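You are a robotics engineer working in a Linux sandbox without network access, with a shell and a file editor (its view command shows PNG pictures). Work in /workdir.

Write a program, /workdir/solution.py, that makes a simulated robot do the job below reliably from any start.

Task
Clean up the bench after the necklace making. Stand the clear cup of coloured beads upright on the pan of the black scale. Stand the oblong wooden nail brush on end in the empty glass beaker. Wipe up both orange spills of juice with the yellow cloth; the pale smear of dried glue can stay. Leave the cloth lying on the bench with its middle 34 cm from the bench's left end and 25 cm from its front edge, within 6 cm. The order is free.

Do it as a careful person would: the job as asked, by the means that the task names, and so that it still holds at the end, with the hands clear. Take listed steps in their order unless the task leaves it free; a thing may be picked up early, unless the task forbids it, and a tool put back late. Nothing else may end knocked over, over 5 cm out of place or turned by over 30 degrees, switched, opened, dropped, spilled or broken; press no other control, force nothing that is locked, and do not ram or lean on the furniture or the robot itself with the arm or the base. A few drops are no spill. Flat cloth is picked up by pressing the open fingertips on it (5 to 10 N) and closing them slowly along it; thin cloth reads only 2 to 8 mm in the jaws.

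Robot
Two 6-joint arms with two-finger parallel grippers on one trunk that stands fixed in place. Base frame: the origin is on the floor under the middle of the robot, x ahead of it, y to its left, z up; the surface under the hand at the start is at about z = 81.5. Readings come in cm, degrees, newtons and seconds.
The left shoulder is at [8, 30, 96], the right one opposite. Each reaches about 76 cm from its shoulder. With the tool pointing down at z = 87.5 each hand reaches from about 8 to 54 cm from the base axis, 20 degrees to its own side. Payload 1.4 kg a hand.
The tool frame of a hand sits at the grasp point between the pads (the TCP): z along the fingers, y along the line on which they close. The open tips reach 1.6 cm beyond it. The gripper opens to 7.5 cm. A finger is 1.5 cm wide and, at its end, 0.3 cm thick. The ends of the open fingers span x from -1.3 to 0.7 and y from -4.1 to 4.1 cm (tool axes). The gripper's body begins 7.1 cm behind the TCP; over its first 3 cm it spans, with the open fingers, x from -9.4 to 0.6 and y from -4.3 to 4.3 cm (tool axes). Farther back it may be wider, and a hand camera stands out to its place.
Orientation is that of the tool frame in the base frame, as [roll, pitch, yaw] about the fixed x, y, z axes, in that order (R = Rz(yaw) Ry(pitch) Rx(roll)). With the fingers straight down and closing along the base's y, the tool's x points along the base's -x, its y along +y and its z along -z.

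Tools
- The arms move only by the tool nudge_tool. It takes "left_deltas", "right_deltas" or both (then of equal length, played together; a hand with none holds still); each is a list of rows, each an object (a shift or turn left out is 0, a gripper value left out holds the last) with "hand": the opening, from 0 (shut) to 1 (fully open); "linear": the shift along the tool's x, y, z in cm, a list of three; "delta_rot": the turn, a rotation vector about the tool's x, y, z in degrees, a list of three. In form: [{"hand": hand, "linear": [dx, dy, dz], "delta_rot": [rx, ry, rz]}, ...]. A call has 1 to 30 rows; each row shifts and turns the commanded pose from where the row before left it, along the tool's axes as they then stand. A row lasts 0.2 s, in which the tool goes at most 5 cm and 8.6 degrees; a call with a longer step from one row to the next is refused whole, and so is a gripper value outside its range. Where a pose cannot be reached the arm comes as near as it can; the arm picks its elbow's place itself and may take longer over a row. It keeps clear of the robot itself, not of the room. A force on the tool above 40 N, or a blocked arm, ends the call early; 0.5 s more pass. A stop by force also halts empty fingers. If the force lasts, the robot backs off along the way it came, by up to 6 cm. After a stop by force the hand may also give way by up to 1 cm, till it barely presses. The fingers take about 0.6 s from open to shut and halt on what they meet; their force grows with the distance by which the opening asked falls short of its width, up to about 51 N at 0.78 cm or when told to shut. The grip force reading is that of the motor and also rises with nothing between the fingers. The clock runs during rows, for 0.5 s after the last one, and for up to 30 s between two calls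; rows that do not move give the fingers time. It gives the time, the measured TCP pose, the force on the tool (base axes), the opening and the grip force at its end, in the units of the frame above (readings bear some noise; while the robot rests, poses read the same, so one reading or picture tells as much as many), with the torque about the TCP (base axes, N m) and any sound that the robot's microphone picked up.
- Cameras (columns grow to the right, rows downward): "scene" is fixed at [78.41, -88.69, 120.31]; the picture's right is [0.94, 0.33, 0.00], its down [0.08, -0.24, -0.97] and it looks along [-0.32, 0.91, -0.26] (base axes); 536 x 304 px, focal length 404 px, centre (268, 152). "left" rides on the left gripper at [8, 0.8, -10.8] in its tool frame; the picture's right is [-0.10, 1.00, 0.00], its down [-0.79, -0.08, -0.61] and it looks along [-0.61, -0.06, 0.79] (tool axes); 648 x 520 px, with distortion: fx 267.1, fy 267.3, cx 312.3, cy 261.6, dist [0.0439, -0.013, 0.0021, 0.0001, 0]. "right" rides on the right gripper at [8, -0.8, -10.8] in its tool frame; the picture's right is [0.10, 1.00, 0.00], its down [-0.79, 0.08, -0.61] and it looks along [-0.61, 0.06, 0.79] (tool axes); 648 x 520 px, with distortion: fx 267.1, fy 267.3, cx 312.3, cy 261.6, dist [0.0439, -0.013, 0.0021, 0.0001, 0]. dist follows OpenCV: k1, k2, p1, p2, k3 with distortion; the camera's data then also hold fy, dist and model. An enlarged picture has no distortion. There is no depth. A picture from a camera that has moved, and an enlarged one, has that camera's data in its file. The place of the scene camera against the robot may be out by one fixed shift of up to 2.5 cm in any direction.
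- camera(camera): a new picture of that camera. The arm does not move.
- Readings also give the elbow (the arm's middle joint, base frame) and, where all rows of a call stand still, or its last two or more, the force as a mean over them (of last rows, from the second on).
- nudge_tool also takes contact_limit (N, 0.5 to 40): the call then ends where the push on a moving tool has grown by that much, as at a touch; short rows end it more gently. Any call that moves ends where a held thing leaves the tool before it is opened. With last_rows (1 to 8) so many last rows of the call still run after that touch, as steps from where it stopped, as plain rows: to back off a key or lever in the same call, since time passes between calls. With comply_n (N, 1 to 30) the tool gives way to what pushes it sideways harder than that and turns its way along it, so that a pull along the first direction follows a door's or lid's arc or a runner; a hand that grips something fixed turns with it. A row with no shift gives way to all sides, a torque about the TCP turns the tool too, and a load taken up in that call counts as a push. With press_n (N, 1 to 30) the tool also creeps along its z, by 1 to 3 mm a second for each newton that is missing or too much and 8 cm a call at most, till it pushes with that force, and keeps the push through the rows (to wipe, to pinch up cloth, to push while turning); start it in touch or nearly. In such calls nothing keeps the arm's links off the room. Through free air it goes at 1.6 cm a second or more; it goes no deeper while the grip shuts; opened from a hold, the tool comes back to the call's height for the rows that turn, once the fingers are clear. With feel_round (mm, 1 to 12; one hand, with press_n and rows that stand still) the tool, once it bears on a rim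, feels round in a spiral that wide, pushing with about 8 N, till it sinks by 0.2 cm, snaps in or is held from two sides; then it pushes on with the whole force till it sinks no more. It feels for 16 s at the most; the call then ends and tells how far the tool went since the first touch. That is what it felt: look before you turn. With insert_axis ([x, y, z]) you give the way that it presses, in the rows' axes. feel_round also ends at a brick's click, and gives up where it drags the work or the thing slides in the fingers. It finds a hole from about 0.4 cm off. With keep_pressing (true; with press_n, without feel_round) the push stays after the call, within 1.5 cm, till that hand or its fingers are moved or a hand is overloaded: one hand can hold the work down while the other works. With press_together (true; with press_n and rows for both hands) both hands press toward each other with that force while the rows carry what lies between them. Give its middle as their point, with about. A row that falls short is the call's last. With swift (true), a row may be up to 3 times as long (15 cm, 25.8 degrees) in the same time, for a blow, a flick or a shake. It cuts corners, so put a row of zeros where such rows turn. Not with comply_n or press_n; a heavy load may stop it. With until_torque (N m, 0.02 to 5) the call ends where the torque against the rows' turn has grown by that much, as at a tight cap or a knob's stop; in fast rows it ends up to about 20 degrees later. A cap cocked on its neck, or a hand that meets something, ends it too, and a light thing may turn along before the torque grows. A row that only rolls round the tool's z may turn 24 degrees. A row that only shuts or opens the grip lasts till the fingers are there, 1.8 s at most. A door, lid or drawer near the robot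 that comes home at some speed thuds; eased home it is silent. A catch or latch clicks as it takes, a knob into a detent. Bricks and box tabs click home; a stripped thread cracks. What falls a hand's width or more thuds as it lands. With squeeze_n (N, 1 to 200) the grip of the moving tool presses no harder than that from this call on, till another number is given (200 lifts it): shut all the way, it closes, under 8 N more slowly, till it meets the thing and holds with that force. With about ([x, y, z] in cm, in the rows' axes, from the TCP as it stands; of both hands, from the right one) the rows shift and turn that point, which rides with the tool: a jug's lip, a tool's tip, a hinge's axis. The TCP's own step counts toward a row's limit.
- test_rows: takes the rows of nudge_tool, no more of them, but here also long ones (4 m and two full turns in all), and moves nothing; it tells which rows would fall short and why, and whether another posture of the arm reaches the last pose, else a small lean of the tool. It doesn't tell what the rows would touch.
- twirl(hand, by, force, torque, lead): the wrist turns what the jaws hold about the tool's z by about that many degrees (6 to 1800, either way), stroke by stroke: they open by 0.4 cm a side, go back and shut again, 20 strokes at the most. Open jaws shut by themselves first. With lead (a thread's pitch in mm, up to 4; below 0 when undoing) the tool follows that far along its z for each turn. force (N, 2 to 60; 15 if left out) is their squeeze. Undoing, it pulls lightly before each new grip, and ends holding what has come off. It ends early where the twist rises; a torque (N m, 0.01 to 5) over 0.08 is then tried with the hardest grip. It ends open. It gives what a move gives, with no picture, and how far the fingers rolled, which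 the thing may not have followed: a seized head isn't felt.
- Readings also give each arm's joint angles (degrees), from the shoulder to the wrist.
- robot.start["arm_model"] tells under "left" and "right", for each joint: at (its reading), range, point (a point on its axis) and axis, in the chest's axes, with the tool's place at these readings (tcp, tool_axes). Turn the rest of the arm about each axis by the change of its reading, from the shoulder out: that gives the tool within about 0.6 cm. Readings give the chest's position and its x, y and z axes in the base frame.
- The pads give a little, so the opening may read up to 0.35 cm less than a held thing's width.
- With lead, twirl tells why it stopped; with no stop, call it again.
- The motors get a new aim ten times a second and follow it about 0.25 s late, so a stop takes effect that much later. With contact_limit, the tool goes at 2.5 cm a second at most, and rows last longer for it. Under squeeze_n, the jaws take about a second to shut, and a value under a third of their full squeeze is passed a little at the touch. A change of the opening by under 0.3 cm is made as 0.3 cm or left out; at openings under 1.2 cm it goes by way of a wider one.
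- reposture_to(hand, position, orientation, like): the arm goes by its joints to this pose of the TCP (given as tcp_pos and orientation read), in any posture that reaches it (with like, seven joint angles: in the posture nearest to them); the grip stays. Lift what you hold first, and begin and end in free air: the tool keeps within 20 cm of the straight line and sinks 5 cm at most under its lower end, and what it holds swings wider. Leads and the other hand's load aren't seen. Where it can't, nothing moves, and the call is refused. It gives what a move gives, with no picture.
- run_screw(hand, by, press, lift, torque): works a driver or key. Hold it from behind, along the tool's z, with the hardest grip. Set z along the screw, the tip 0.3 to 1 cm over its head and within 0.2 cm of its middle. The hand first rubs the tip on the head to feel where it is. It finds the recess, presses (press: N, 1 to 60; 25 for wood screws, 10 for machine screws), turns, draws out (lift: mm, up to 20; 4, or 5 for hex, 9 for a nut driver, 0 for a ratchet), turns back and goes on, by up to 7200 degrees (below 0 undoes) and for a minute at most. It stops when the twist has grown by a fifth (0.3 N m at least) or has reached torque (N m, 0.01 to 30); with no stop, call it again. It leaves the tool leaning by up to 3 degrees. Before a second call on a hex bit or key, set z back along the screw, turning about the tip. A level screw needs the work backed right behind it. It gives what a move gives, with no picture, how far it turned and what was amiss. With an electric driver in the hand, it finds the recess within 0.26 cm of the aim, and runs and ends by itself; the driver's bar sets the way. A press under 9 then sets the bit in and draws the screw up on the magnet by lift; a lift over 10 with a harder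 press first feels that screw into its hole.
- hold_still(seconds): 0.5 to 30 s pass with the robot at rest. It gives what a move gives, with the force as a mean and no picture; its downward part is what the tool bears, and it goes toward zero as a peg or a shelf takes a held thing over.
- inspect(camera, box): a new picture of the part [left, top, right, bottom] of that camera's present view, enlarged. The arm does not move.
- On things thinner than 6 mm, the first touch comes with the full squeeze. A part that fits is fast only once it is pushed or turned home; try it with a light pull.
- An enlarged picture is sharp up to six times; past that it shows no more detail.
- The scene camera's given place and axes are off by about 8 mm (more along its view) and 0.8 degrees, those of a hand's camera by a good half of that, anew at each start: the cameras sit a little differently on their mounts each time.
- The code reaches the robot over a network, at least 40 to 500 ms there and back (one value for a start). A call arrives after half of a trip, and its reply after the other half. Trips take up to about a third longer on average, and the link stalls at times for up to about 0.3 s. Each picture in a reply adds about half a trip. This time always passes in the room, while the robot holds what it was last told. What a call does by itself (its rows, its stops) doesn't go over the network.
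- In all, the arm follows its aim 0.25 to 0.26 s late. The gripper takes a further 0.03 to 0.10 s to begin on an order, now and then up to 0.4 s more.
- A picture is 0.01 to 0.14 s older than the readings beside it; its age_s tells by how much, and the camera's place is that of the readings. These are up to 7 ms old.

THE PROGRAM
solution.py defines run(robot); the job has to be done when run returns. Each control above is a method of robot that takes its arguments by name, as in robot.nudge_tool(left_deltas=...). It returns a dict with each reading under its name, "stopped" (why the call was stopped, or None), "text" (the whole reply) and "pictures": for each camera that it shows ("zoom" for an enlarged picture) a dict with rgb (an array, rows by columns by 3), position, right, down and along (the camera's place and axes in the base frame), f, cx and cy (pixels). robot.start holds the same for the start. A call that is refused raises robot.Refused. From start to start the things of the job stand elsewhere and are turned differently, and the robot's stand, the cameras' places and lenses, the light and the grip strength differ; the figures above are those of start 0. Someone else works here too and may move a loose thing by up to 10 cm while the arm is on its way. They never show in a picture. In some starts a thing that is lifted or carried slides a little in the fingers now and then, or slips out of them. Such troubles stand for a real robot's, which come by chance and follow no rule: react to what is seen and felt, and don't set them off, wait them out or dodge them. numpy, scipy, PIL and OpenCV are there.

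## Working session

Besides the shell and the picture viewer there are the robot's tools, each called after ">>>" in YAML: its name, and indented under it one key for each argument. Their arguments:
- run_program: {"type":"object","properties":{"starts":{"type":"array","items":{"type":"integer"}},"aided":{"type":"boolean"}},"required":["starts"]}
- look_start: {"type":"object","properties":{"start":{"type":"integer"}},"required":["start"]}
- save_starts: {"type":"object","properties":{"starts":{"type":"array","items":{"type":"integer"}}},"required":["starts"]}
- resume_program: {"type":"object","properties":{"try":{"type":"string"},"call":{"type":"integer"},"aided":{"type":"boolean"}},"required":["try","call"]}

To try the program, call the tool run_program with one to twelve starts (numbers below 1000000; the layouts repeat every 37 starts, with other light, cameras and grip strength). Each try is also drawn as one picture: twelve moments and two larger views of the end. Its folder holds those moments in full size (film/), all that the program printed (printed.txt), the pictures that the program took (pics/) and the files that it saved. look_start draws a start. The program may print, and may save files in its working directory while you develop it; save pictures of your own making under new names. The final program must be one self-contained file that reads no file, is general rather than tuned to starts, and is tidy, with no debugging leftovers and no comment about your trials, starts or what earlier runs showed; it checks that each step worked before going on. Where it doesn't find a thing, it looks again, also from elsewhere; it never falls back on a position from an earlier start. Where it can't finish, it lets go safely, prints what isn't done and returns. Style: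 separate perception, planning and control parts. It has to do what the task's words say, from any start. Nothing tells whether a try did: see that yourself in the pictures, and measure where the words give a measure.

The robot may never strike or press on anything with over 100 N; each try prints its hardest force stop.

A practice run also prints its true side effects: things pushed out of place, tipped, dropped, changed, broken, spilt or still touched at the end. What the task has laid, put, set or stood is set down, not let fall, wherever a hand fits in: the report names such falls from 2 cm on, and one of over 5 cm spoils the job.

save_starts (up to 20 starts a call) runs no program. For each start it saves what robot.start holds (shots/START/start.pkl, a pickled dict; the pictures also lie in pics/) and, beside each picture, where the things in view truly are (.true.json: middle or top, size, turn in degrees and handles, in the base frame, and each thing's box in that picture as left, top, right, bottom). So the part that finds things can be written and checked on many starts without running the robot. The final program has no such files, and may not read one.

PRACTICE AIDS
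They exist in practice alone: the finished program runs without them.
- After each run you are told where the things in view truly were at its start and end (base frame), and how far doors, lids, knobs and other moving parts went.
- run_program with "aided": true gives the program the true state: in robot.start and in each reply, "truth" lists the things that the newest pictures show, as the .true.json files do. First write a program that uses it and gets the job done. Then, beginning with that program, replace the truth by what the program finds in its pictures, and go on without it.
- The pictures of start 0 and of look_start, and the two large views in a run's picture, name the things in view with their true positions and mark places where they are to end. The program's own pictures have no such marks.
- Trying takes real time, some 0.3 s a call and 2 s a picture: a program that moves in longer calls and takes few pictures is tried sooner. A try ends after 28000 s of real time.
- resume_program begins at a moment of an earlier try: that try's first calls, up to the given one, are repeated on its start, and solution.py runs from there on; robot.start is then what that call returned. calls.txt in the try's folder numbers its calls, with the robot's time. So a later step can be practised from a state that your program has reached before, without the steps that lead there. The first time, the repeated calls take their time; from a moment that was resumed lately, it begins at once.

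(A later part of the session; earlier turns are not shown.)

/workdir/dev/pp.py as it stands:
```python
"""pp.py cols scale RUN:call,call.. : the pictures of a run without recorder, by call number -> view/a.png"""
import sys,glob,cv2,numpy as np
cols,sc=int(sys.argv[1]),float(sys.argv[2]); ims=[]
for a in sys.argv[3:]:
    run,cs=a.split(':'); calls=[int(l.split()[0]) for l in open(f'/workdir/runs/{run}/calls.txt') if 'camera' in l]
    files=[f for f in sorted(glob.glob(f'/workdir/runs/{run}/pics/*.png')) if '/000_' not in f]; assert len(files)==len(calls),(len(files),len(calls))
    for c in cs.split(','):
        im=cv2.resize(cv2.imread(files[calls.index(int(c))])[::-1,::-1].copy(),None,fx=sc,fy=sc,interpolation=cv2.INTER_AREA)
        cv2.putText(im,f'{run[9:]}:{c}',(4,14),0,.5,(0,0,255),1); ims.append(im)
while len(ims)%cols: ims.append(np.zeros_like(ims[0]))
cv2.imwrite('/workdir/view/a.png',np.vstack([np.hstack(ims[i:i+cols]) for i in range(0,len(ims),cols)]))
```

View /workdir/view/a.png

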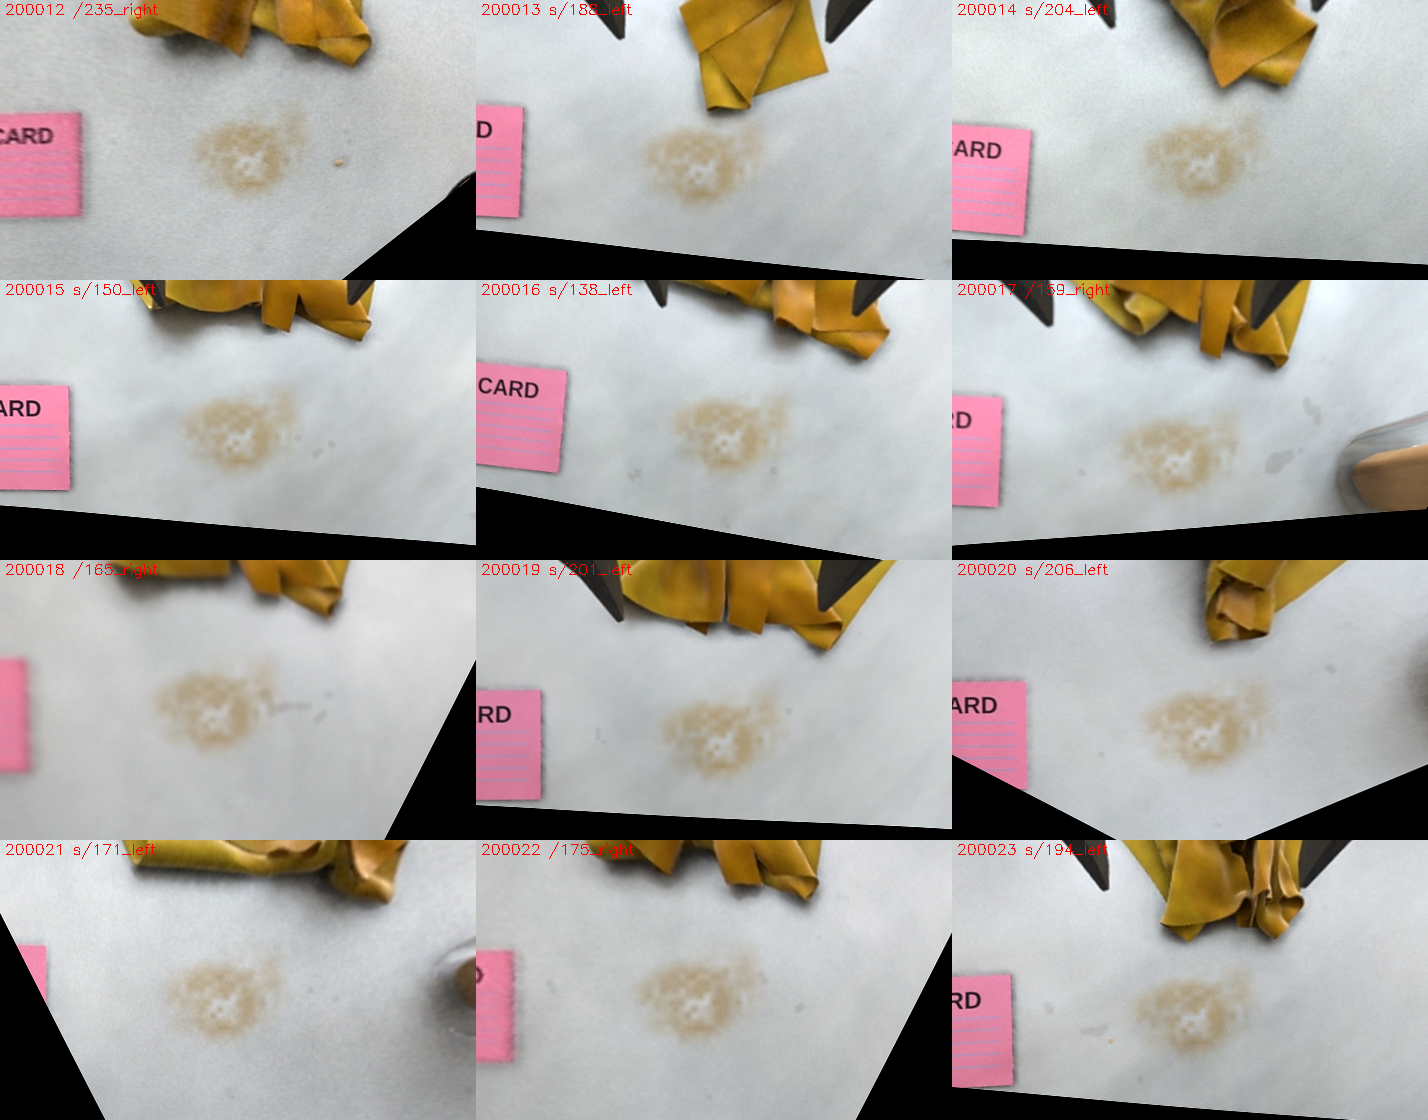

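```bash
cd /workdir && python3 dev/pp.py 4 0.55 061_start200012:70,73,89,123 061_start200019:13,66,83,126
```

```text
(no output)
```

View /workdir/view/a.png

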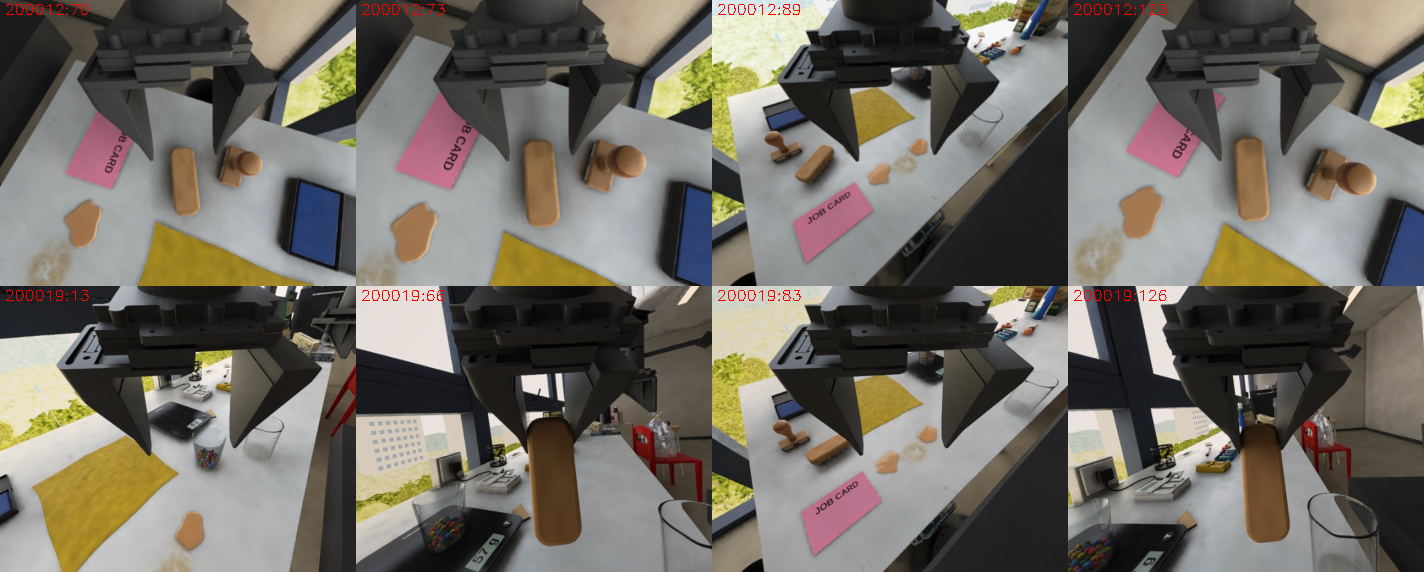

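>>> run_program:
  starts: [200024,200025,200026,200027,200028,200029,200030,200031,200032,200033,200034,200035]

```text
start 200024: the program ran to its end; ended at 389 s after 191 calls; force stops 0; side effects: none; picture: runs/062_start200024/film.png
truly, at the start (base frame, cm): bead cup middle [42.8, -24.5, 85.8], turned 74.0 degrees; kitchen scale pan top [61.8, -33.0, 83.3], turned -90.0 degrees; nail brush middle [42.1, 18.2, 83.2], turned 96.0 degrees; lab beaker middle [24.5, -21.0, 86.2], turned -92.0 degrees; cleaning cloth middle [56.2, -4.2, 81.6], its own corners [[43.9, 8.4, 81.6], [43.5, -15.5, 81.7], [67.7, -16.2, 81.6], [68.1, 7.7, 81.6]], 100% lying open; long workbench top [56.0, -55.0, 81.5], turned -90.0 degrees; index card middle [32.0, 17.0, 81.6], turned -90.0 degrees; rubber stamp middle [53.0, 20.0, 85.4], turned -90.0 degrees; kitchen scale tare button middle [51.4, -38.5, 83.4], slid to -0.0 (shut 0.0, open 0.2); plywood offcut middle [52.0, -44.0, 81.8], turned -40.0 degrees; kitchen scale middle [60.0, -33.0, 82.4], turned -90.0 degrees; ink pad middle [70.0, 16.0, 82.3], turned -90.0 degrees; left spring contact middle [61.1, -53.2, 84.1], slid to -0.0 (shut 0.0, open 0.4); right spring contact middle [61.1, -56.8, 84.1], slid to -0.0 (shut 0.0, open 0.4); battery charger middle [66.0, -55.0, 82.9], turned -90.0 degrees; plywood offcut middle [73.0, -22.0, 81.8], turned -110.0 degrees
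truly, at the end (base frame, cm): bead cup middle [60.9, -32.4, 87.6], turned 31.0 degrees; kitchen scale pan top [61.8, -33.0, 83.3], turned -90.0 degrees; nail brush middle [24.3, -20.9, 86.6], turned -78.0 degrees; lab beaker middle [24.4, -20.9, 86.2], turned -94.0 degrees; cleaning cloth middle [44.7, -5.9, 82.6], its own corners [[41.8, -8.5, 81.9], [45.1, -10.2, 81.9], [51.6, -9.7, 81.6], [33.9, 0.1, 81.9]], 24% lying open; long workbench top [56.0, -55.0, 81.5], turned -90.0 degrees; plywood offcut middle [52.0, -44.0, 81.8], turned -40.0 degrees; kitchen scale tare button middle [51.4, -38.5, 83.4], slid to -0.0 (shut 0.0, open 0.2); index card middle [32.0, 17.0, 81.6], turned -90.0 degrees
truly, parts that move: kitchen scale tare button slides from 0 (shut) to 2 (open) mm: -0 at the start, -0 to -0 on the way, -0 at the end; left spring contact slides from 0 (shut) to 4 (open) mm: -0 at the start, -0 to -0 on the way, -0 at the end; right spring contact slides from 0 (shut) to 4 (open) mm: -0 at the start, -0 to -0 on the way, -0 at the end; tools drawer slides from 0 (shut) to 350 (open) mm: 0 at the start, 0 to 0 on the way, 0 at the end; charger switch turns from -12 (shut) to 12 (open) degrees: -12 at the start, -12 to -12 on the way, -12 at the end; tester spring contact slides from 0 (shut) to 4 (open) mm: -0 at the start, -0 to -0 on the way, -0 at the end; test key slides from 0 (shut) to 2 (open) mm: -0 at the start, -0 to -0 on the way, -0 at the end
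Planning anew: the brush has moved.

start 200025: the program ran to its end; ended at 368 s after 194 calls; force stops 0; side effects: none; picture: runs/062_start200025/film.png
truly, at the start (base frame, cm): bead cup middle [42.7, -33.3, 85.8], turned 67.0 degrees; kitchen scale pan top [61.8, -33.0, 83.3], turned -90.0 degrees; nail brush middle [42.8, 16.0, 83.2], turned -56.0 degrees; lab beaker middle [28.6, -25.8, 86.2], turned 59.0 degrees; cleaning cloth middle [56.2, -4.2, 81.6], its own corners [[43.9, 8.4, 81.6], [43.5, -15.5, 81.7], [67.7, -16.2, 81.6], [68.1, 7.7, 81.6]], 100% lying open; long workbench top [56.0, -55.0, 81.5], turned -90.0 degrees; kitchen scale tare button middle [51.4, -38.5, 83.4], slid to -0.0 (shut 0.0, open 0.2); kitchen scale middle [60.0, -33.0, 82.4], turned -90.0 degrees; plywood offcut middle [52.0, -44.0, 81.8], turned -40.0 degrees; index card middle [32.0, 17.0, 81.6], turned -90.0 degrees; rubber stamp middle [53.0, 20.0, 85.4], turned -90.0 degrees; plywood offcut middle [73.0, -22.0, 81.8], turned -110.0 degrees; left spring contact middle [61.1, -53.2, 84.1], slid to -0.0 (shut 0.0, open 0.4); right spring contact middle [61.1, -56.8, 84.1], slid to -0.0 (shut 0.0, open 0.4); battery charger middle [66.0, -55.0, 82.9], turned -90.0 degrees; ink pad middle [70.0, 16.0, 82.3], turned -90.0 degrees
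truly, at the end (base frame, cm): bead cup middle [60.7, -32.5, 87.6], turned 61.0 degrees; kitchen scale pan top [61.8, -33.0, 83.3], turned -90.0 degrees; nail brush middle [29.3, -25.8, 86.6], turned 115.0 degrees; lab beaker middle [28.8, -25.6, 86.2], turned 60.0 degrees; cleaning cloth middle [45.5, -1.3, 82.2], its own corners [[39.7, -2.5, 82.9], [39.6, -4.8, 82.6], [47.0, -12.8, 81.6], [52.8, 10.0, 81.6]], 42% lying open; long workbench top [56.0, -55.0, 81.5], turned -90.0 degrees; plywood offcut middle [52.0, -44.0, 81.8], turned -40.0 degrees; kitchen scale tare button middle [51.4, -38.5, 83.4], slid to -0.0 (shut 0.0, open 0.2); index card middle [32.0, 17.0, 81.6], turned -90.0 degrees; battery tester middle [57.0, -70.0, 82.9], turned -98.0 degrees
truly, parts that move: kitchen scale tare button slides from 0 (shut) to 2 (open) mm: -0 at the start, -0 to -0 on the way, -0 at the end; left spring contact slides from 0 (shut) to 4 (open) mm: -0 at the start, -0 to -0 on the way, -0 at the end; right spring contact slides from 0 (shut) to 4 (open) mm: -0 at the start, -0 to -0 on the way, -0 at the end; charger switch turns from -12 (shut) to 12 (open) degrees: -12 at the start, -12 to -12 on the way, -12 at the end; test key slides from 0 (shut) to 2 (open) mm: -0 at the start, -0 to -0 on the way, -0 at the end; tester spring contact slides from 0 (shut) to 4 (open) mm: -0 at the start, -0 to -0 on the way, -0 at the end; tools drawer slides from 0 (shut) to 350 (open) mm: 0 at the start, 0 to 0 on the way, 0 at the end
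Looking again: the left arm stopped: stopped in row 11 (left hand): the held thing left the tool; the commanded pose is now the measured one.

start 200026: the program ran to its end; ended at 471 s after 210 calls; force stops 0; side effects: none; picture: runs/062_start200026/film.png
truly, at the start (base frame, cm): bead cup middle [40.3, -17.8, 85.8], turned 155.0 degrees; kitchen scale pan top [61.8, -23.0, 83.3], turned -90.0 degrees; nail brush middle [47.2, 31.1, 83.2], turned -90.0 degrees; lab beaker middle [23.3, -12.3, 86.2], turned 15.0 degrees; cleaning cloth middle [56.2, 5.8, 81.6], its own corners [[43.9, 18.4, 81.6], [43.5, -5.5, 81.7], [67.7, -6.2, 81.6], [68.1, 17.7, 81.6]], 100% lying open; index card middle [32.0, 27.0, 81.6], turned -90.0 degrees; kitchen scale tare button middle [51.4, -28.5, 83.4], slid to -0.0 (shut 0.0, open 0.2); rubber stamp middle [53.0, 30.0, 85.4], turned -90.0 degrees; plywood offcut middle [52.0, -34.0, 81.8], turned -40.0 degrees; kitchen scale middle [60.0, -23.0, 82.4], turned -90.0 degrees; ink pad middle [70.0, 26.0, 82.3], turned -90.0 degrees; battery charger middle [66.0, -45.0, 82.9], turned -90.0 degrees; battery tester middle [57.0, -60.0, 82.9], turned -98.0 degrees; test key middle [59.2, -60.3, 84.4], slid to -0.0 (shut 0.0, open 0.2); plywood offcut middle [73.0, -12.0, 81.8], turned -110.0 degrees; controller board middle [71.0, -56.0, 82.0], turned -70.0 degrees
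truly, at the end (base frame, cm): bead cup middle [60.5, -22.6, 87.6], turned 117.0 degrees; kitchen scale pan top [61.8, -23.0, 83.3], turned -90.0 degrees; lab beaker middle [23.3, -12.4, 86.2], turned 14.0 degrees; cleaning cloth middle [47.9, 7.1, 82.6], its own corners [[48.1, 10.7, 82.6], [43.4, 10.3, 82.7], [42.5, 2.1, 81.6], [54.1, 10.2, 82.4]], 21% lying open; index card middle [32.0, 27.0, 81.6], turned -90.0 degrees; plywood offcut middle [52.0, -34.0, 81.8], turned -40.0 degrees; battery tester middle [57.0, -60.0, 82.9], turned -98.0 degrees; kitchen scale tare button middle [51.4, -28.5, 83.4], slid to -0.0 (shut 0.0, open 0.2); rubber stamp middle [53.0, 30.0, 85.4], turned -90.0 degrees; test key middle [59.2, -60.3, 84.4], slid to -0.0 (shut 0.0, open 0.2); rechargeable battery middle [56.0, -70.2, 82.6], turned 0.0 degrees
truly, parts that move: kitchen scale tare button slides from 0 (shut) to 2 (open) mm: -0 at the start, -0 to -0 on the way, -0 at the end; test key slides from 0 (shut) to 2 (open) mm: -0 at the start, -0 to -0 on the way, -0 at the end; left spring contact slides from 0 (shut) to 4 (open) mm: -0 at the start, -0 to -0 on the way, -0 at the end; right spring contact slides from 0 (shut) to 4 (open) mm: -0 at the start, -0 to -0 on the way, -0 at the end; charger switch turns from -12 (shut) to 12 (open) degrees: -12 at the start, -12 to -12 on the way, -12 at the end; tester spring contact slides from 0 (shut) to 4 (open) mm: -0 at the start, -0 to -0 on the way, -0 at the end
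Planning anew: the cloth is not under the fingers.
Planning anew: the cloth is not under the fingers.

start 200027: the program ran to its end; ended at 319 s after 166 calls; force stops 0; side effects: none; picture: runs/062_start200027/film.png
truly, at the start (base frame, cm): bead cup middle [42.9, -19.4, 85.8], turned -107.0 degrees; kitchen scale pan top [61.8, -23.0, 83.3], turned -90.0 degrees; nail brush middle [42.0, 33.5, 83.2], turned 98.0 degrees; lab beaker middle [32.7, -14.8, 86.2], turned 4.0 degrees; cleaning cloth middle [56.2, 5.8, 81.6], its own corners [[43.9, 18.4, 81.6], [43.5, -5.5, 81.7], [67.7, -6.2, 81.6], [68.1, 17.7, 81.6]], 100% lying open; long workbench top [56.0, -45.0, 81.5], turned -90.0 degrees; index card middle [32.0, 27.0, 81.6], turned -90.0 degrees; kitchen scale tare button middle [51.4, -28.5, 83.4], slid to -0.0 (shut 0.0, open 0.2); rubber stamp middle [53.0, 30.0, 85.4], turned -90.0 degrees; plywood offcut middle [52.0, -34.0, 81.8], turned -40.0 degrees; kitchen scale middle [60.0, -23.0, 82.4], turned -90.0 degrees; ink pad middle [70.0, 26.0, 82.3], turned -90.0 degrees; battery charger middle [66.0, -45.0, 82.9], turned -90.0 degrees; battery tester middle [57.0, -60.0, 82.9], turned -98.0 degrees; test key middle [59.2, -60.3, 84.4], slid to -0.0 (shut 0.0, open 0.2); plywood offcut middle [73.0, -12.0, 81.8], turned -110.0 degrees
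truly, at the end (base frame, cm): bead cup middle [61.0, -23.0, 87.6], turned -134.0 degrees; kitchen scale pan top [61.8, -23.0, 83.3], turned -90.0 degrees; nail brush middle [33.6, -14.3, 86.6], turned -53.0 degrees; lab beaker middle [32.7, -14.6, 86.2], turned 5.0 degrees; cleaning cloth middle [47.8, 5.1, 82.6], its own corners [[41.8, 4.3, 82.2], [40.7, 4.9, 82.7], [47.2, -3.0, 81.6], [53.4, 12.0, 81.6]], 25% lying open; long workbench top [56.0, -45.0, 81.5], turned -90.0 degrees; index card middle [32.0, 27.0, 81.6], turned -90.0 degrees; plywood offcut middle [52.0, -34.0, 81.8], turned -40.0 degrees; battery tester middle [57.0, -60.0, 82.9], turned -98.0 degrees; rubber stamp middle [53.0, 30.0, 85.4], turned -90.0 degrees; test key middle [59.2, -60.3, 84.4], slid to -0.0 (shut 0.0, open 0.2); kitchen scale tare button middle [51.4, -28.5, 83.4], slid to -0.0 (shut 0.0, open 0.2); rechargeable battery middle [56.0, -70.2, 82.6], turned 0.0 degrees
truly, parts that move: kitchen scale tare button slides from 0 (shut) to 2 (open) mm: -0 at the start, -0 to -0 on the way, -0 at the end; test key slides from 0 (shut) to 2 (open) mm: -0 at the start, -0 to -0 on the way, -0 at the end; right spring contact slides from 0 (shut) to 4 (open) mm: -0 at the start, -0 to -0 on the way, -0 at the end; left spring contact slides from 0 (shut) to 4 (open) mm: -0 at the start, -0 to -0 on the way, -0 at the end; charger switch turns from -12 (shut) to 12 (open) degrees: -12 at the start, -12 to -12 on the way, -12 at the end; tester spring contact slides from 0 (shut) to 4 (open) mm: -0 at the start, -0 to -0 on the way, -0 at the end; tools drawer slides from 0 (shut) to 350 (open) mm: 0 at the start, 0 to 0 on the way, 0 at the end

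start 200028: the program ran to its end; ended at 317 s after 169 calls; force stops 0; side effects: none; picture: runs/062_start200028/film.png
truly, at the start (base frame, cm): bead cup middle [42.4, -25.8, 85.8], turned -94.0 degrees; kitchen scale pan top [61.8, -23.0, 83.3], turned -90.0 degrees; nail brush middle [45.4, 30.4, 83.2], turned 86.0 degrees; lab beaker middle [28.8, -19.7, 86.2], turned 88.0 degrees; cleaning cloth middle [56.2, 5.8, 81.6], its own corners [[43.9, 18.4, 81.6], [43.5, -5.5, 81.7], [67.7, -6.2, 81.6], [68.1, 17.7, 81.6]], 100% lying open; index card middle [32.0, 27.0, 81.6], turned -90.0 degrees; rubber stamp middle [53.0, 30.0, 85.4], turned -90.0 degrees; kitchen scale tare button middle [51.4, -28.5, 83.4], slid to -0.0 (shut 0.0, open 0.2); plywood offcut middle [52.0, -34.0, 81.8], turned -40.0 degrees; ink pad middle [70.0, 26.0, 82.3], turned -90.0 degrees; kitchen scale middle [60.0, -23.0, 82.4], turned -90.0 degrees; tester spring contact middle [52.1, -59.3, 84.1], slid to -0.0 (shut 0.0, open 0.4); tools drawer middle [36.2, 8.0, 55.4], slid to 0.0 (shut 0.0, open 35.0); battery tester middle [57.0, -60.0, 82.9], turned -98.0 degrees; test key middle [59.2, -60.3, 84.4], slid to -0.0 (shut 0.0, open 0.2)
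truly, at the end (base frame, cm): bead cup middle [60.7, -22.8, 87.6], turned -124.0 degrees; kitchen scale pan top [61.8, -23.0, 83.3], turned -90.0 degrees; nail brush middle [29.0, -19.0, 86.6], turned 114.0 degrees; lab beaker middle [29.0, -19.6, 86.2], turned 88.0 degrees; cleaning cloth middle [45.4, 8.3, 82.6], its own corners [[40.8, 7.8, 81.6], [41.7, 4.9, 83.8], [50.2, 2.1, 81.6], [43.1, 16.8, 81.6]], 23% lying open; index card middle [32.0, 27.0, 81.6], turned -90.0 degrees; plywood offcut middle [52.0, -34.0, 81.8], turned -40.0 degrees; battery tester middle [57.0, -60.0, 82.9], turned -98.0 degrees; rubber stamp middle [53.0, 30.0, 85.4], turned -90.0 degrees; kitchen scale tare button middle [51.4, -28.5, 83.4], slid to -0.0 (shut 0.0, open 0.2); test key middle [59.2, -60.3, 84.4], slid to -0.0 (shut 0.0, open 0.2); rechargeable battery middle [56.0, -70.2, 82.6], turned 0.0 degrees
truly, parts that move: kitchen scale tare button slides from 0 (shut) to 2 (open) mm: -0 at the start, -0 to -0 on the way, -0 at the end; tester spring contact slides from 0 (shut) to 4 (open) mm: -0 at the start, -0 to -0 on the way, -0 at the end; tools drawer slides from 0 (shut) to 350 (open) mm: 0 at the start, 0 to 0 on the way, 0 at the end; test key slides from 0 (shut) to 2 (open) mm: -0 at the start, -0 to -0 on the way, -0 at the end; left spring contact slides from 0 (shut) to 4 (open) mm: -0 at the start, -0 to -0 on the way, -0 at the end; right spring contact slides from 0 (shut) to 4 (open) mm: -0 at the start, -0 to -0 on the way, -0 at the end; charger switch turns from -12 (shut) to 12 (open) degrees: -12 at the start, -12 to -12 on the way, -12 at the end

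start 200029: the program ran to its end; ended at 383 s after 164 calls; force stops 0; side effects: none; picture: runs/062_start200029/film.png
truly, at the start (base frame, cm): bead cup middle [39.7, -18.0, 85.8], turned 95.0 degrees; kitchen scale pan top [61.8, -23.0, 83.3], turned -90.0 degrees; nail brush middle [42.3, 32.7, 83.2], turned -151.0 degrees; lab beaker middle [27.6, -19.2, 86.2], turned -173.0 degrees; cleaning cloth middle [56.2, 5.8, 81.6], its own corners [[43.9, 18.4, 81.6], [43.5, -5.5, 81.7], [67.7, -6.2, 81.6], [68.1, 17.7, 81.6]], 100% lying open; index card middle [32.0, 27.0, 81.6], turned -90.0 degrees; kitchen scale tare button middle [51.4, -28.5, 83.4], slid to -0.0 (shut 0.0, open 0.2); rubber stamp middle [53.0, 30.0, 85.4], turned -90.0 degrees; plywood offcut middle [52.0, -34.0, 81.8], turned -40.0 degrees; kitchen scale middle [60.0, -23.0, 82.4], turned -90.0 degrees; left spring contact middle [61.1, -43.2, 84.1], slid to -0.0 (shut 0.0, open 0.4); ink pad middle [70.0, 26.0, 82.3], turned -90.0 degrees; battery charger middle [66.0, -45.0, 82.9], turned -90.0 degrees; battery tester middle [57.0, -60.0, 82.9], turned -98.0 degrees; plywood offcut middle [73.0, -12.0, 81.8], turned -110.0 degrees; tools drawer middle [36.2, 8.0, 55.4], slid to 0.0 (shut 0.0, open 35.0)
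truly, at the end (base frame, cm): bead cup middle [61.1, -22.9, 87.6], turned 48.0 degrees; kitchen scale pan top [61.8, -23.0, 83.3], turned -90.0 degrees; lab beaker middle [27.5, -19.2, 86.2], turned -173.0 degrees; cleaning cloth middle [45.3, 7.6, 82.3], its own corners [[40.2, 8.6, 81.6], [39.5, 4.1, 81.7], [47.9, -2.6, 81.6], [48.6, 20.0, 81.6]], 38% lying open; index card middle [32.0, 27.0, 81.6], turned -90.0 degrees; plywood offcut middle [52.0, -34.0, 81.8], turned -40.0 degrees; battery tester middle [57.0, -60.0, 82.9], turned -98.0 degrees; kitchen scale tare button middle [51.4, -28.5, 83.4], slid to -0.0 (shut 0.0, open 0.2); test key middle [59.2, -60.3, 84.4], slid to -0.0 (shut 0.0, open 0.2); rubber stamp middle [53.0, 30.0, 85.4], turned -90.0 degrees; rechargeable battery middle [56.0, -70.2, 82.6], turned 0.0 degrees; left spring contact middle [61.1, -43.2, 84.1], slid to -0.0 (shut 0.0, open 0.4)
truly, parts that move: kitchen scale tare button slides from 0 (shut) to 2 (open) mm: -0 at the start, -0 to -0 on the way, -0 at the end; left spring contact slides from 0 (shut) to 4 (open) mm: -0 at the start, -0 to -0 on the way, -0 at the end; tools drawer slides from 0 (shut) to 350 (open) mm: 0 at the start, 0 to 0 on the way, 0 at the end; test key slides from 0 (shut) to 2 (open) mm: -0 at the start, -0 to -0 on the way, -0 at the end; tester spring contact slides from 0 (shut) to 4 (open) mm: -0 at the start, -0 to -0 on the way, -0 at the end; right spring contact slides from 0 (shut) to 4 (open) mm: -0 at the start, -0 to -0 on the way, -0 at the end; charger switch turns from -12 (shut) to 12 (open) degrees: -12 at the start, -12 to -12 on the way, -12 at the end

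start 200030: the program ran to its end; ended at 338 s after 175 calls; force stops 0; side effects: none; picture: runs/062_start200030/film.png
truly, at the start (base frame, cm): bead cup middle [42.2, -24.5, 85.8], turned -161.0 degrees; kitchen scale pan top [61.8, -23.0, 83.3], turned -90.0 degrees; nail brush middle [42.4, 31.2, 83.2], turned -160.0 degrees; lab beaker middle [30.8, -19.7, 86.2], turned -118.0 degrees; cleaning cloth middle [56.2, 5.8, 81.6], its own corners [[43.9, 18.4, 81.6], [43.5, -5.5, 81.7], [67.7, -6.2, 81.6], [68.1, 17.7, 81.6]], 100% lying open; index card middle [32.0, 27.0, 81.6], turned -90.0 degrees; rubber stamp middle [53.0, 30.0, 85.4], turned -90.0 degrees; kitchen scale tare button middle [51.4, -28.5, 83.4], slid to -0.0 (shut 0.0, open 0.2); plywood offcut middle [52.0, -34.0, 81.8], turned -40.0 degrees; ink pad middle [70.0, 26.0, 82.3], turned -90.0 degrees; kitchen scale middle [60.0, -23.0, 82.4], turned -90.0 degrees; tester spring contact middle [52.1, -59.3, 84.1], slid to -0.0 (shut 0.0, open 0.4); battery charger middle [66.0, -45.0, 82.9], turned -90.0 degrees; tools drawer middle [36.2, 8.0, 55.4], slid to 0.0 (shut 0.0, open 35.0); battery tester middle [57.0, -60.0, 82.9], turned -98.0 degrees; test key middle [59.2, -60.3, 84.4], slid to -0.0 (shut 0.0, open 0.2)
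truly, at the end (base frame, cm): bead cup middle [59.7, -22.8, 87.6], turned 171.0 degrees; kitchen scale pan top [61.8, -23.0, 83.3], turned -90.0 degrees; lab beaker middle [30.8, -19.7, 86.2], turned -118.0 degrees; cleaning cloth middle [45.1, 7.6, 82.5], its own corners [[39.0, 7.6, 82.7], [39.6, 5.8, 83.2], [49.2, 0.4, 81.6], [45.2, 18.1, 81.6]], 28% lying open; index card middle [32.0, 27.0, 81.6], turned -90.0 degrees; plywood offcut middle [52.0, -34.0, 81.8], turned -40.0 degrees; kitchen scale tare button middle [51.4, -28.5, 83.4], slid to -0.0 (shut 0.0, open 0.2); battery tester middle [57.0, -60.0, 82.9], turned -98.0 degrees; rubber stamp middle [53.0, 30.0, 85.4], turned -90.0 degrees; test key middle [59.2, -60.3, 84.4], slid to -0.0 (shut 0.0, open 0.2); rechargeable battery middle [56.0, -70.2, 82.6], turned 0.0 degrees
truly, parts that move: kitchen scale tare button slides from 0 (shut) to 2 (open) mm: -0 at the start, -0 to -0 on the way, -0 at the end; tester spring contact slides from 0 (shut) to 4 (open) mm: -0 at the start, -0 to -0 on the way, -0 at the end; tools drawer slides from 0 (shut) to 350 (open) mm: 0 at the start, 0 to 0 on the way, 0 at the end; test key slides from 0 (shut) to 2 (open) mm: -0 at the start, -0 to -0 on the way, -0 at the end; left spring contact slides from 0 (shut) to 4 (open) mm: -0 at the start, -0 to -0 on the way, -0 at the end; right spring contact slides from 0 (shut) to 4 (open) mm: -0 at the start, -0 to -0 on the way, -0 at the end; charger switch turns from -12 (shut) to 12 (open) degrees: -12 at the start, -12 to -12 on the way, -12 at the end

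start 200031: the program ran to its end; ended at 261 s after 148 calls; force stops 0; side effects: none; picture: runs/062_start200031/film.png
truly, at the start (base frame, cm): bead cup middle [38.3, -22.8, 85.8], turned -93.0 degrees; kitchen scale pan top [61.8, -23.0, 83.3], turned -90.0 degrees; nail brush middle [45.3, 24.7, 83.2], turned 58.0 degrees; lab beaker middle [24.7, -17.8, 86.2], turned -19.0 degrees; cleaning cloth middle [56.2, 5.8, 81.6], its own corners [[43.9, 18.4, 81.6], [43.5, -5.5, 81.7], [67.7, -6.2, 81.6], [68.1, 17.7, 81.6]], 100% lying open; index card middle [32.0, 27.0, 81.6], turned -90.0 degrees; rubber stamp middle [53.0, 30.0, 85.4], turned -90.0 degrees; kitchen scale tare button middle [51.4, -28.5, 83.4], slid to -0.0 (shut 0.0, open 0.2); plywood offcut middle [52.0, -34.0, 81.8], turned -40.0 degrees; ink pad middle [70.0, 26.0, 82.3], turned -90.0 degrees; kitchen scale middle [60.0, -23.0, 82.4], turned -90.0 degrees; tester spring contact middle [52.1, -59.3, 84.1], slid to -0.0 (shut 0.0, open 0.4); battery charger middle [66.0, -45.0, 82.9], turned -90.0 degrees; battery tester middle [57.0, -60.0, 82.9], turned -98.0 degrees; test key middle [59.2, -60.3, 84.4], slid to -0.0 (shut 0.0, open 0.2); charger switch middle [69.5, -47.7, 84.6], turned to -12.0 degrees (shut -12.0, open 12.0)
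truly, at the end (base frame, cm): bead cup middle [59.5, -23.2, 87.6], turned -126.0 degrees; kitchen scale pan top [61.8, -23.0, 83.3], turned -90.0 degrees; nail brush middle [24.6, -17.6, 86.6], turned -19.0 degrees; lab beaker middle [24.7, -17.8, 86.2], turned -18.0 degrees; cleaning cloth middle [45.1, 8.1, 82.3], its own corners [[39.6, 8.8, 81.6], [40.0, 3.3, 82.0], [48.7, -1.3, 81.6], [47.0, 20.9, 81.6]], 36% lying open; index card middle [32.0, 27.0, 81.6], turned -90.0 degrees; tester spring contact middle [52.1, -59.3, 84.1], slid to -0.0 (shut 0.0, open 0.4); plywood offcut middle [52.0, -34.0, 81.8], turned -40.0 degrees; kitchen scale tare button middle [51.4, -28.5, 83.4], slid to -0.0 (shut 0.0, open 0.2); battery tester middle [57.0, -60.0, 82.9], turned -98.0 degrees; rubber stamp middle [53.0, 30.0, 85.4], turned -90.0 degrees; test key middle [59.2, -60.3, 84.4], slid to -0.0 (shut 0.0, open 0.2); rechargeable battery middle [56.0, -70.2, 82.6], turned 0.0 degrees
truly, parts that move: kitchen scale tare button slides from 0 (shut) to 2 (open) mm: -0 at the start, -0 to -0 on the way, -0 at the end; tester spring contact slides from 0 (shut) to 4 (open) mm: -0 at the start, -0 to -0 on the way, -0 at the end; test key slides from 0 (shut) to 2 (open) mm: -0 at the start, -0 to -0 on the way, -0 at the end; charger switch turns from -12 (shut) to 12 (open) degrees: -12 at the start, -12 to -12 on the way, -12 at the end; left spring contact slides from 0 (shut) to 4 (open) mm: -0 at the start, -0 to -0 on the way, -0 at the end; right spring contact slides from 0 (shut) to 4 (open) mm: -0 at the start, -0 to -0 on the way, -0 at the end

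start 200032: the program ran to its end; ended at 351 s after 165 calls; force stops 0; side effects: none; picture: runs/062_start200032/film.png
truly, at the start (base frame, cm): bead cup middle [36.0, -39.2, 85.8], turned -159.0 degrees; kitchen scale pan top [61.8, -38.0, 83.3], turned -90.0 degrees; nail brush middle [43.7, 8.1, 83.2], turned -40.0 degrees; lab beaker middle [23.6, -21.3, 86.2], turned -75.0 degrees; cleaning cloth middle [56.2, -9.2, 81.6], its own corners [[43.9, 3.4, 81.6], [43.5, -20.5, 81.7], [67.7, -21.2, 81.6], [68.1, 2.7, 81.6]], 100% lying open; long workbench top [56.0, -60.0, 81.5], turned -90.0 degrees; kitchen scale tare button middle [51.4, -43.5, 83.4], slid to -0.0 (shut 0.0, open 0.2); rubber stamp middle [53.0, 15.0, 85.4], turned -90.0 degrees; index card middle [32.0, 12.0, 81.6], turned -90.0 degrees; kitchen scale middle [60.0, -38.0, 82.4], turned -90.0 degrees; plywood offcut middle [52.0, -49.0, 81.8], turned -40.0 degrees; plywood offcut middle [73.0, -27.0, 81.8], turned -110.0 degrees; ink pad middle [70.0, 11.0, 82.3], turned -90.0 degrees; left spring contact middle [61.1, -58.2, 84.1], slid to -0.0 (shut 0.0, open 0.4); right spring contact middle [61.1, -61.8, 84.1], slid to -0.0 (shut 0.0, open 0.4); battery charger middle [66.0, -60.0, 82.9], turned -90.0 degrees
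truly, at the end (base frame, cm): bead cup middle [60.9, -37.8, 87.6], turned 178.0 degrees; kitchen scale pan top [61.8, -38.0, 83.3], turned -90.0 degrees; nail brush middle [22.8, -21.1, 86.7], turned -15.0 degrees; lab beaker middle [23.4, -21.3, 86.2], turned -76.0 degrees; cleaning cloth middle [44.5, -6.6, 82.3], its own corners [[39.9, -5.2, 81.6], [37.9, -6.6, 81.6], [48.0, -16.7, 81.6], [46.7, 5.2, 81.6]], 38% lying open; long workbench top [56.0, -60.0, 81.5], turned -90.0 degrees; kitchen scale tare button middle [51.4, -43.5, 83.4], slid to -0.0 (shut 0.0, open 0.2); plywood offcut middle [52.0, -49.0, 81.8], turned -40.0 degrees; index card middle [32.0, 12.0, 81.6], turned -90.0 degrees
truly, parts that move: kitchen scale tare button slides from 0 (shut) to 2 (open) mm: -0 at the start, -0 to -0 on the way, -0 at the end; left spring contact slides from 0 (shut) to 4 (open) mm: -0 at the start, -0 to -0 on the way, -0 at the end; right spring contact slides from 0 (shut) to 4 (open) mm: -0 at the start, -0 to -0 on the way, -0 at the end; charger switch turns from -12 (shut) to 12 (open) degrees: -12 at the start, -12 to -12 on the way, -12 at the end; tester spring contact slides from 0 (shut) to 4 (open) mm: -0 at the start, -0 to -0 on the way, -0 at the end; test key slides from 0 (shut) to 2 (open) mm: -0 at the start, -0 to -0 on the way, -0 at the end

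start 200033: the program ran to its end; ended at 308 s after 162 calls; force stops 0; side effects: none; picture: runs/062_start200033/film.png
truly, at the start (base frame, cm): bead cup middle [30.4, -12.2, 85.8], turned -99.0 degrees; kitchen scale pan top [61.8, -23.0, 83.3], turned -90.0 degrees; nail brush middle [43.3, 23.8, 83.2], turned 5.0 degrees; lab beaker middle [32.5, -21.4, 86.2], turned 0.0 degrees; cleaning cloth middle [56.2, 5.8, 81.6], its own corners [[43.9, 18.4, 81.6], [43.5, -5.5, 81.7], [67.7, -6.2, 81.6], [68.1, 17.7, 81.6]], 100% lying open; long workbench top [56.0, -45.0, 81.5], turned -90.0 degrees; index card middle [32.0, 27.0, 81.6], turned -90.0 degrees; kitchen scale tare button middle [51.4, -28.5, 83.4], slid to -0.0 (shut 0.0, open 0.2); rubber stamp middle [53.0, 30.0, 85.4], turned -90.0 degrees; plywood offcut middle [52.0, -34.0, 81.8], turned -40.0 degrees; kitchen scale middle [60.0, -23.0, 82.4], turned -90.0 degrees; ink pad middle [70.0, 26.0, 82.3], turned -90.0 degrees; battery charger middle [66.0, -45.0, 82.9], turned -90.0 degrees; charger switch middle [69.5, -47.7, 84.6], turned to -12.0 degrees (shut -12.0, open 12.0); battery tester middle [57.0, -60.0, 82.9], turned -98.0 degrees; test key middle [59.2, -60.3, 84.4], slid to -0.0 (shut 0.0, open 0.2)
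truly, at the end (base frame, cm): bead cup middle [59.2, -23.4, 87.6], turned -105.0 degrees; kitchen scale pan top [61.8, -23.0, 83.3], turned -90.0 degrees; nail brush middle [33.3, -21.3, 86.6], turned 119.0 degrees; lab beaker middle [32.6, -21.4, 86.2], turned 1.0 degrees; cleaning cloth middle [45.6, 7.6, 82.4], its own corners [[39.2, 7.9, 81.6], [40.2, 4.4, 82.4], [49.3, -0.5, 81.6], [47.4, 17.9, 81.6]], 29% lying open; long workbench top [56.0, -45.0, 81.5], turned -90.0 degrees; index card middle [32.0, 27.0, 81.6], turned -90.0 degrees; plywood offcut middle [52.0, -34.0, 81.8], turned -40.0 degrees; battery tester middle [57.0, -60.0, 82.9], turned -98.0 degrees; kitchen scale tare button middle [51.4, -28.5, 83.4], slid to -0.0 (shut 0.0, open 0.2); rubber stamp middle [53.0, 30.0, 85.4], turned -90.0 degrees; test key middle [59.2, -60.3, 84.4], slid to -0.0 (shut 0.0, open 0.2); rechargeable battery middle [56.0, -70.2, 82.6], turned 0.0 degrees
truly, parts that move: kitchen scale tare button slides from 0 (shut) to 2 (open) mm: -0 at the start, -0 to -0 on the way, -0 at the end; charger switch turns from -12 (shut) to 12 (open) degrees: -12 at the start, -12 to -12 on the way, -12 at the end; test key slides from 0 (shut) to 2 (open) mm: -0 at the start, -0 to -0 on the way, -0 at the end; left spring contact slides from 0 (shut) to 4 (open) mm: -0 at the start, -0 to -0 on the way, -0 at the end; right spring contact slides from 0 (shut) to 4 (open) mm: -0 at the start, -0 to -0 on the way, -0 at the end; tester spring contact slides from 0 (shut) to 4 (open) mm: -0 at the start, -0 to -0 on the way, -0 at the end; tools drawer slides from 0 (shut) to 350 (open) mm: 0 at the start, 0 to 0 on the way, 0 at the end

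start 200034: the program ran to its end; ended at 412 s after 187 calls; force stops 0; side effects: none; picture: runs/062_start200034/film.png
truly, at the start (base frame, cm): bead cup middle [38.0, -26.0, 85.8], turned -148.0 degrees; kitchen scale pan top [61.8, -23.0, 83.3], turned -90.0 degrees; nail brush middle [42.6, 31.5, 83.2], turned 96.0 degrees; lab beaker middle [27.3, -16.8, 86.2], turned -170.0 degrees; cleaning cloth middle [56.2, 5.8, 81.6], its own corners [[43.9, 18.4, 81.6], [43.5, -5.5, 81.7], [67.7, -6.2, 81.6], [68.1, 17.7, 81.6]], 100% lying open; long workbench top [56.0, -45.0, 81.5], turned -90.0 degrees; kitchen scale tare button middle [51.4, -28.5, 83.4], slid to -0.0 (shut 0.0, open 0.2); plywood offcut middle [52.0, -34.0, 81.8], turned -40.0 degrees; index card middle [32.0, 27.0, 81.6], turned -90.0 degrees; kitchen scale middle [60.0, -23.0, 82.4], turned -90.0 degrees; rubber stamp middle [53.0, 30.0, 85.4], turned -90.0 degrees; right spring contact middle [61.1, -46.8, 84.1], slid to -0.0 (shut 0.0, open 0.4); battery charger middle [66.0, -45.0, 82.9], turned -90.0 degrees; charger switch middle [69.5, -47.7, 84.6], turned to -12.0 degrees (shut -12.0, open 12.0); ink pad middle [70.0, 26.0, 82.3], turned -90.0 degrees; plywood offcut middle [73.0, -12.0, 81.8], turned -110.0 degrees
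truly, at the end (base frame, cm): bead cup middle [59.8, -23.2, 87.6], turned -118.0 degrees; kitchen scale pan top [61.8, -23.0, 83.3], turned -90.0 degrees; nail brush middle [27.1, -16.6, 86.6], turned -66.0 degrees; lab beaker middle [27.3, -16.8, 86.2], turned -170.0 degrees; cleaning cloth middle [43.4, 4.5, 82.6], its own corners [[38.4, 3.8, 83.9], [38.1, 0.5, 83.3], [45.2, -0.8, 81.6], [45.7, 13.6, 81.6]], 20% lying open; long workbench top [56.0, -45.0, 81.5], turned -90.0 degrees; index card middle [32.0, 27.0, 81.6], turned -90.0 degrees; plywood offcut middle [52.0, -34.0, 81.8], turned -40.0 degrees; kitchen scale tare button middle [51.4, -28.5, 83.4], slid to -0.0 (shut 0.0, open 0.2); battery tester middle [57.0, -60.0, 82.9], turned -98.0 degrees; rubber stamp middle [53.0, 30.0, 85.4], turned -90.0 degrees; test key middle [59.2, -60.3, 84.4], slid to -0.0 (shut 0.0, open 0.2); rechargeable battery middle [56.0, -70.2, 82.6], turned 0.0 degrees
truly, parts that move: kitchen scale tare button slides from 0 (shut) to 2 (open) mm: -0 at the start, -0 to -0 on the way, -0 at the end; right spring contact slides from 0 (shut) to 4 (open) mm: -0 at the start, -0 to -0 on the way, -0 at the end; charger switch turns from -12 (shut) to 12 (open) degrees: -12 at the start, -12 to -12 on the way, -12 at the end; test key slides from 0 (shut) to 2 (open) mm: -0 at the start, -0 to -0 on the way, -0 at the end; left spring contact slides from 0 (shut) to 4 (open) mm: -0 at the start, -0 to -0 on the way, -0 at the end; tester spring contact slides from 0 (shut) to 4 (open) mm: -0 at the start, -0 to -0 on the way, -0 at the end; tools drawer slides from 0 (shut) to 350 (open) mm: 0 at the start, 0 to 0 on the way, 0 at the end

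start 200035: the program ran to its end; ended at 340 s after 165 calls; force stops 0; side effects: none; picture: runs/062_start200035/film.png
truly, at the start (base frame, cm): bead cup middle [36.8, -11.2, 85.8], turned 47.0 degrees; kitchen scale pan top [61.8, -23.0, 83.3], turned -90.0 degrees; nail brush middle [43.9, 27.2, 83.2], turned 94.0 degrees; lab beaker middle [29.8, -23.4, 86.2], turned 63.0 degrees; cleaning cloth middle [56.2, 5.8, 81.6], its own corners [[43.9, 18.4, 81.6], [43.5, -5.5, 81.7], [67.7, -6.2, 81.6], [68.1, 17.7, 81.6]], 100% lying open; long workbench top [56.0, -45.0, 81.5], turned -90.0 degrees; index card middle [32.0, 27.0, 81.6], turned -90.0 degrees; kitchen scale tare button middle [51.4, -28.5, 83.4], slid to -0.0 (shut 0.0, open 0.2); rubber stamp middle [53.0, 30.0, 85.4], turned -90.0 degrees; plywood offcut middle [52.0, -34.0, 81.8], turned -40.0 degrees; kitchen scale middle [60.0, -23.0, 82.4], turned -90.0 degrees; ink pad middle [70.0, 26.0, 82.3], turned -90.0 degrees; battery charger middle [66.0, -45.0, 82.9], turned -90.0 degrees; charger switch middle [69.5, -47.7, 84.6], turned to -12.0 degrees (shut -12.0, open 12.0); battery tester middle [57.0, -60.0, 82.9], turned -98.0 degrees; test key middle [59.2, -60.3, 84.4], slid to -0.0 (shut 0.0, open 0.2)
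truly, at the end (base frame, cm): bead cup middle [59.0, -23.2, 87.6], turned 35.0 degrees; kitchen scale pan top [61.8, -23.0, 83.3], turned -90.0 degrees; nail brush middle [30.1, -22.3, 86.6], turned -67.0 degrees; lab beaker middle [30.0, -23.2, 86.2], turned 65.0 degrees; cleaning cloth middle [46.9, 6.4, 82.5], its own corners [[42.8, 6.3, 82.4], [42.5, 4.0, 82.2], [49.1, -0.3, 81.6], [47.2, 15.6, 81.6]], 23% lying open; long workbench top [56.0, -45.0, 81.5], turned -90.0 degrees; index card middle [32.0, 27.0, 81.6], turned -90.0 degrees; tester spring contact middle [52.1, -59.3, 84.1], slid to -0.0 (shut 0.0, open 0.4); plywood offcut middle [52.0, -34.0, 81.8], turned -40.0 degrees; rubber stamp middle [53.0, 30.0, 85.4], turned -90.0 degrees; battery tester middle [57.0, -60.0, 82.9], turned -98.0 degrees; kitchen scale tare button middle [51.4, -28.5, 83.4], slid to -0.0 (shut 0.0, open 0.2); test key middle [59.2, -60.3, 84.4], slid to -0.0 (shut 0.0, open 0.2); rechargeable battery middle [56.0, -70.2, 82.6], turned 0.0 degrees
truly, parts that move: kitchen scale tare button slides from 0 (shut) to 2 (open) mm: -0 at the start, -0 to -0 on the way, -0 at the end; charger switch turns from -12 (shut) to 12 (open) degrees: -12 at the start, -12 to -12 on the way, -12 at the end; test key slides from 0 (shut) to 2 (open) mm: -0 at the start, -0 to -0 on the way, -0 at the end; right spring contact slides from 0 (shut) to 4 (open) mm: -0 at the start, -0 to -0 on the way, -0 at the end; left spring contact slides from 0 (shut) to 4 (open) mm: -0 at the start, -0 to -0 on the way, -0 at the end; tester spring contact slides from 0 (shut) to 4 (open) mm: -0 at the start, -0 to -0 on the way, -0 at the end; tools drawer slides from 0 (shut) to 350 (open) mm: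 0 at the start, 0 to 0 on the way, 0 at the end
```

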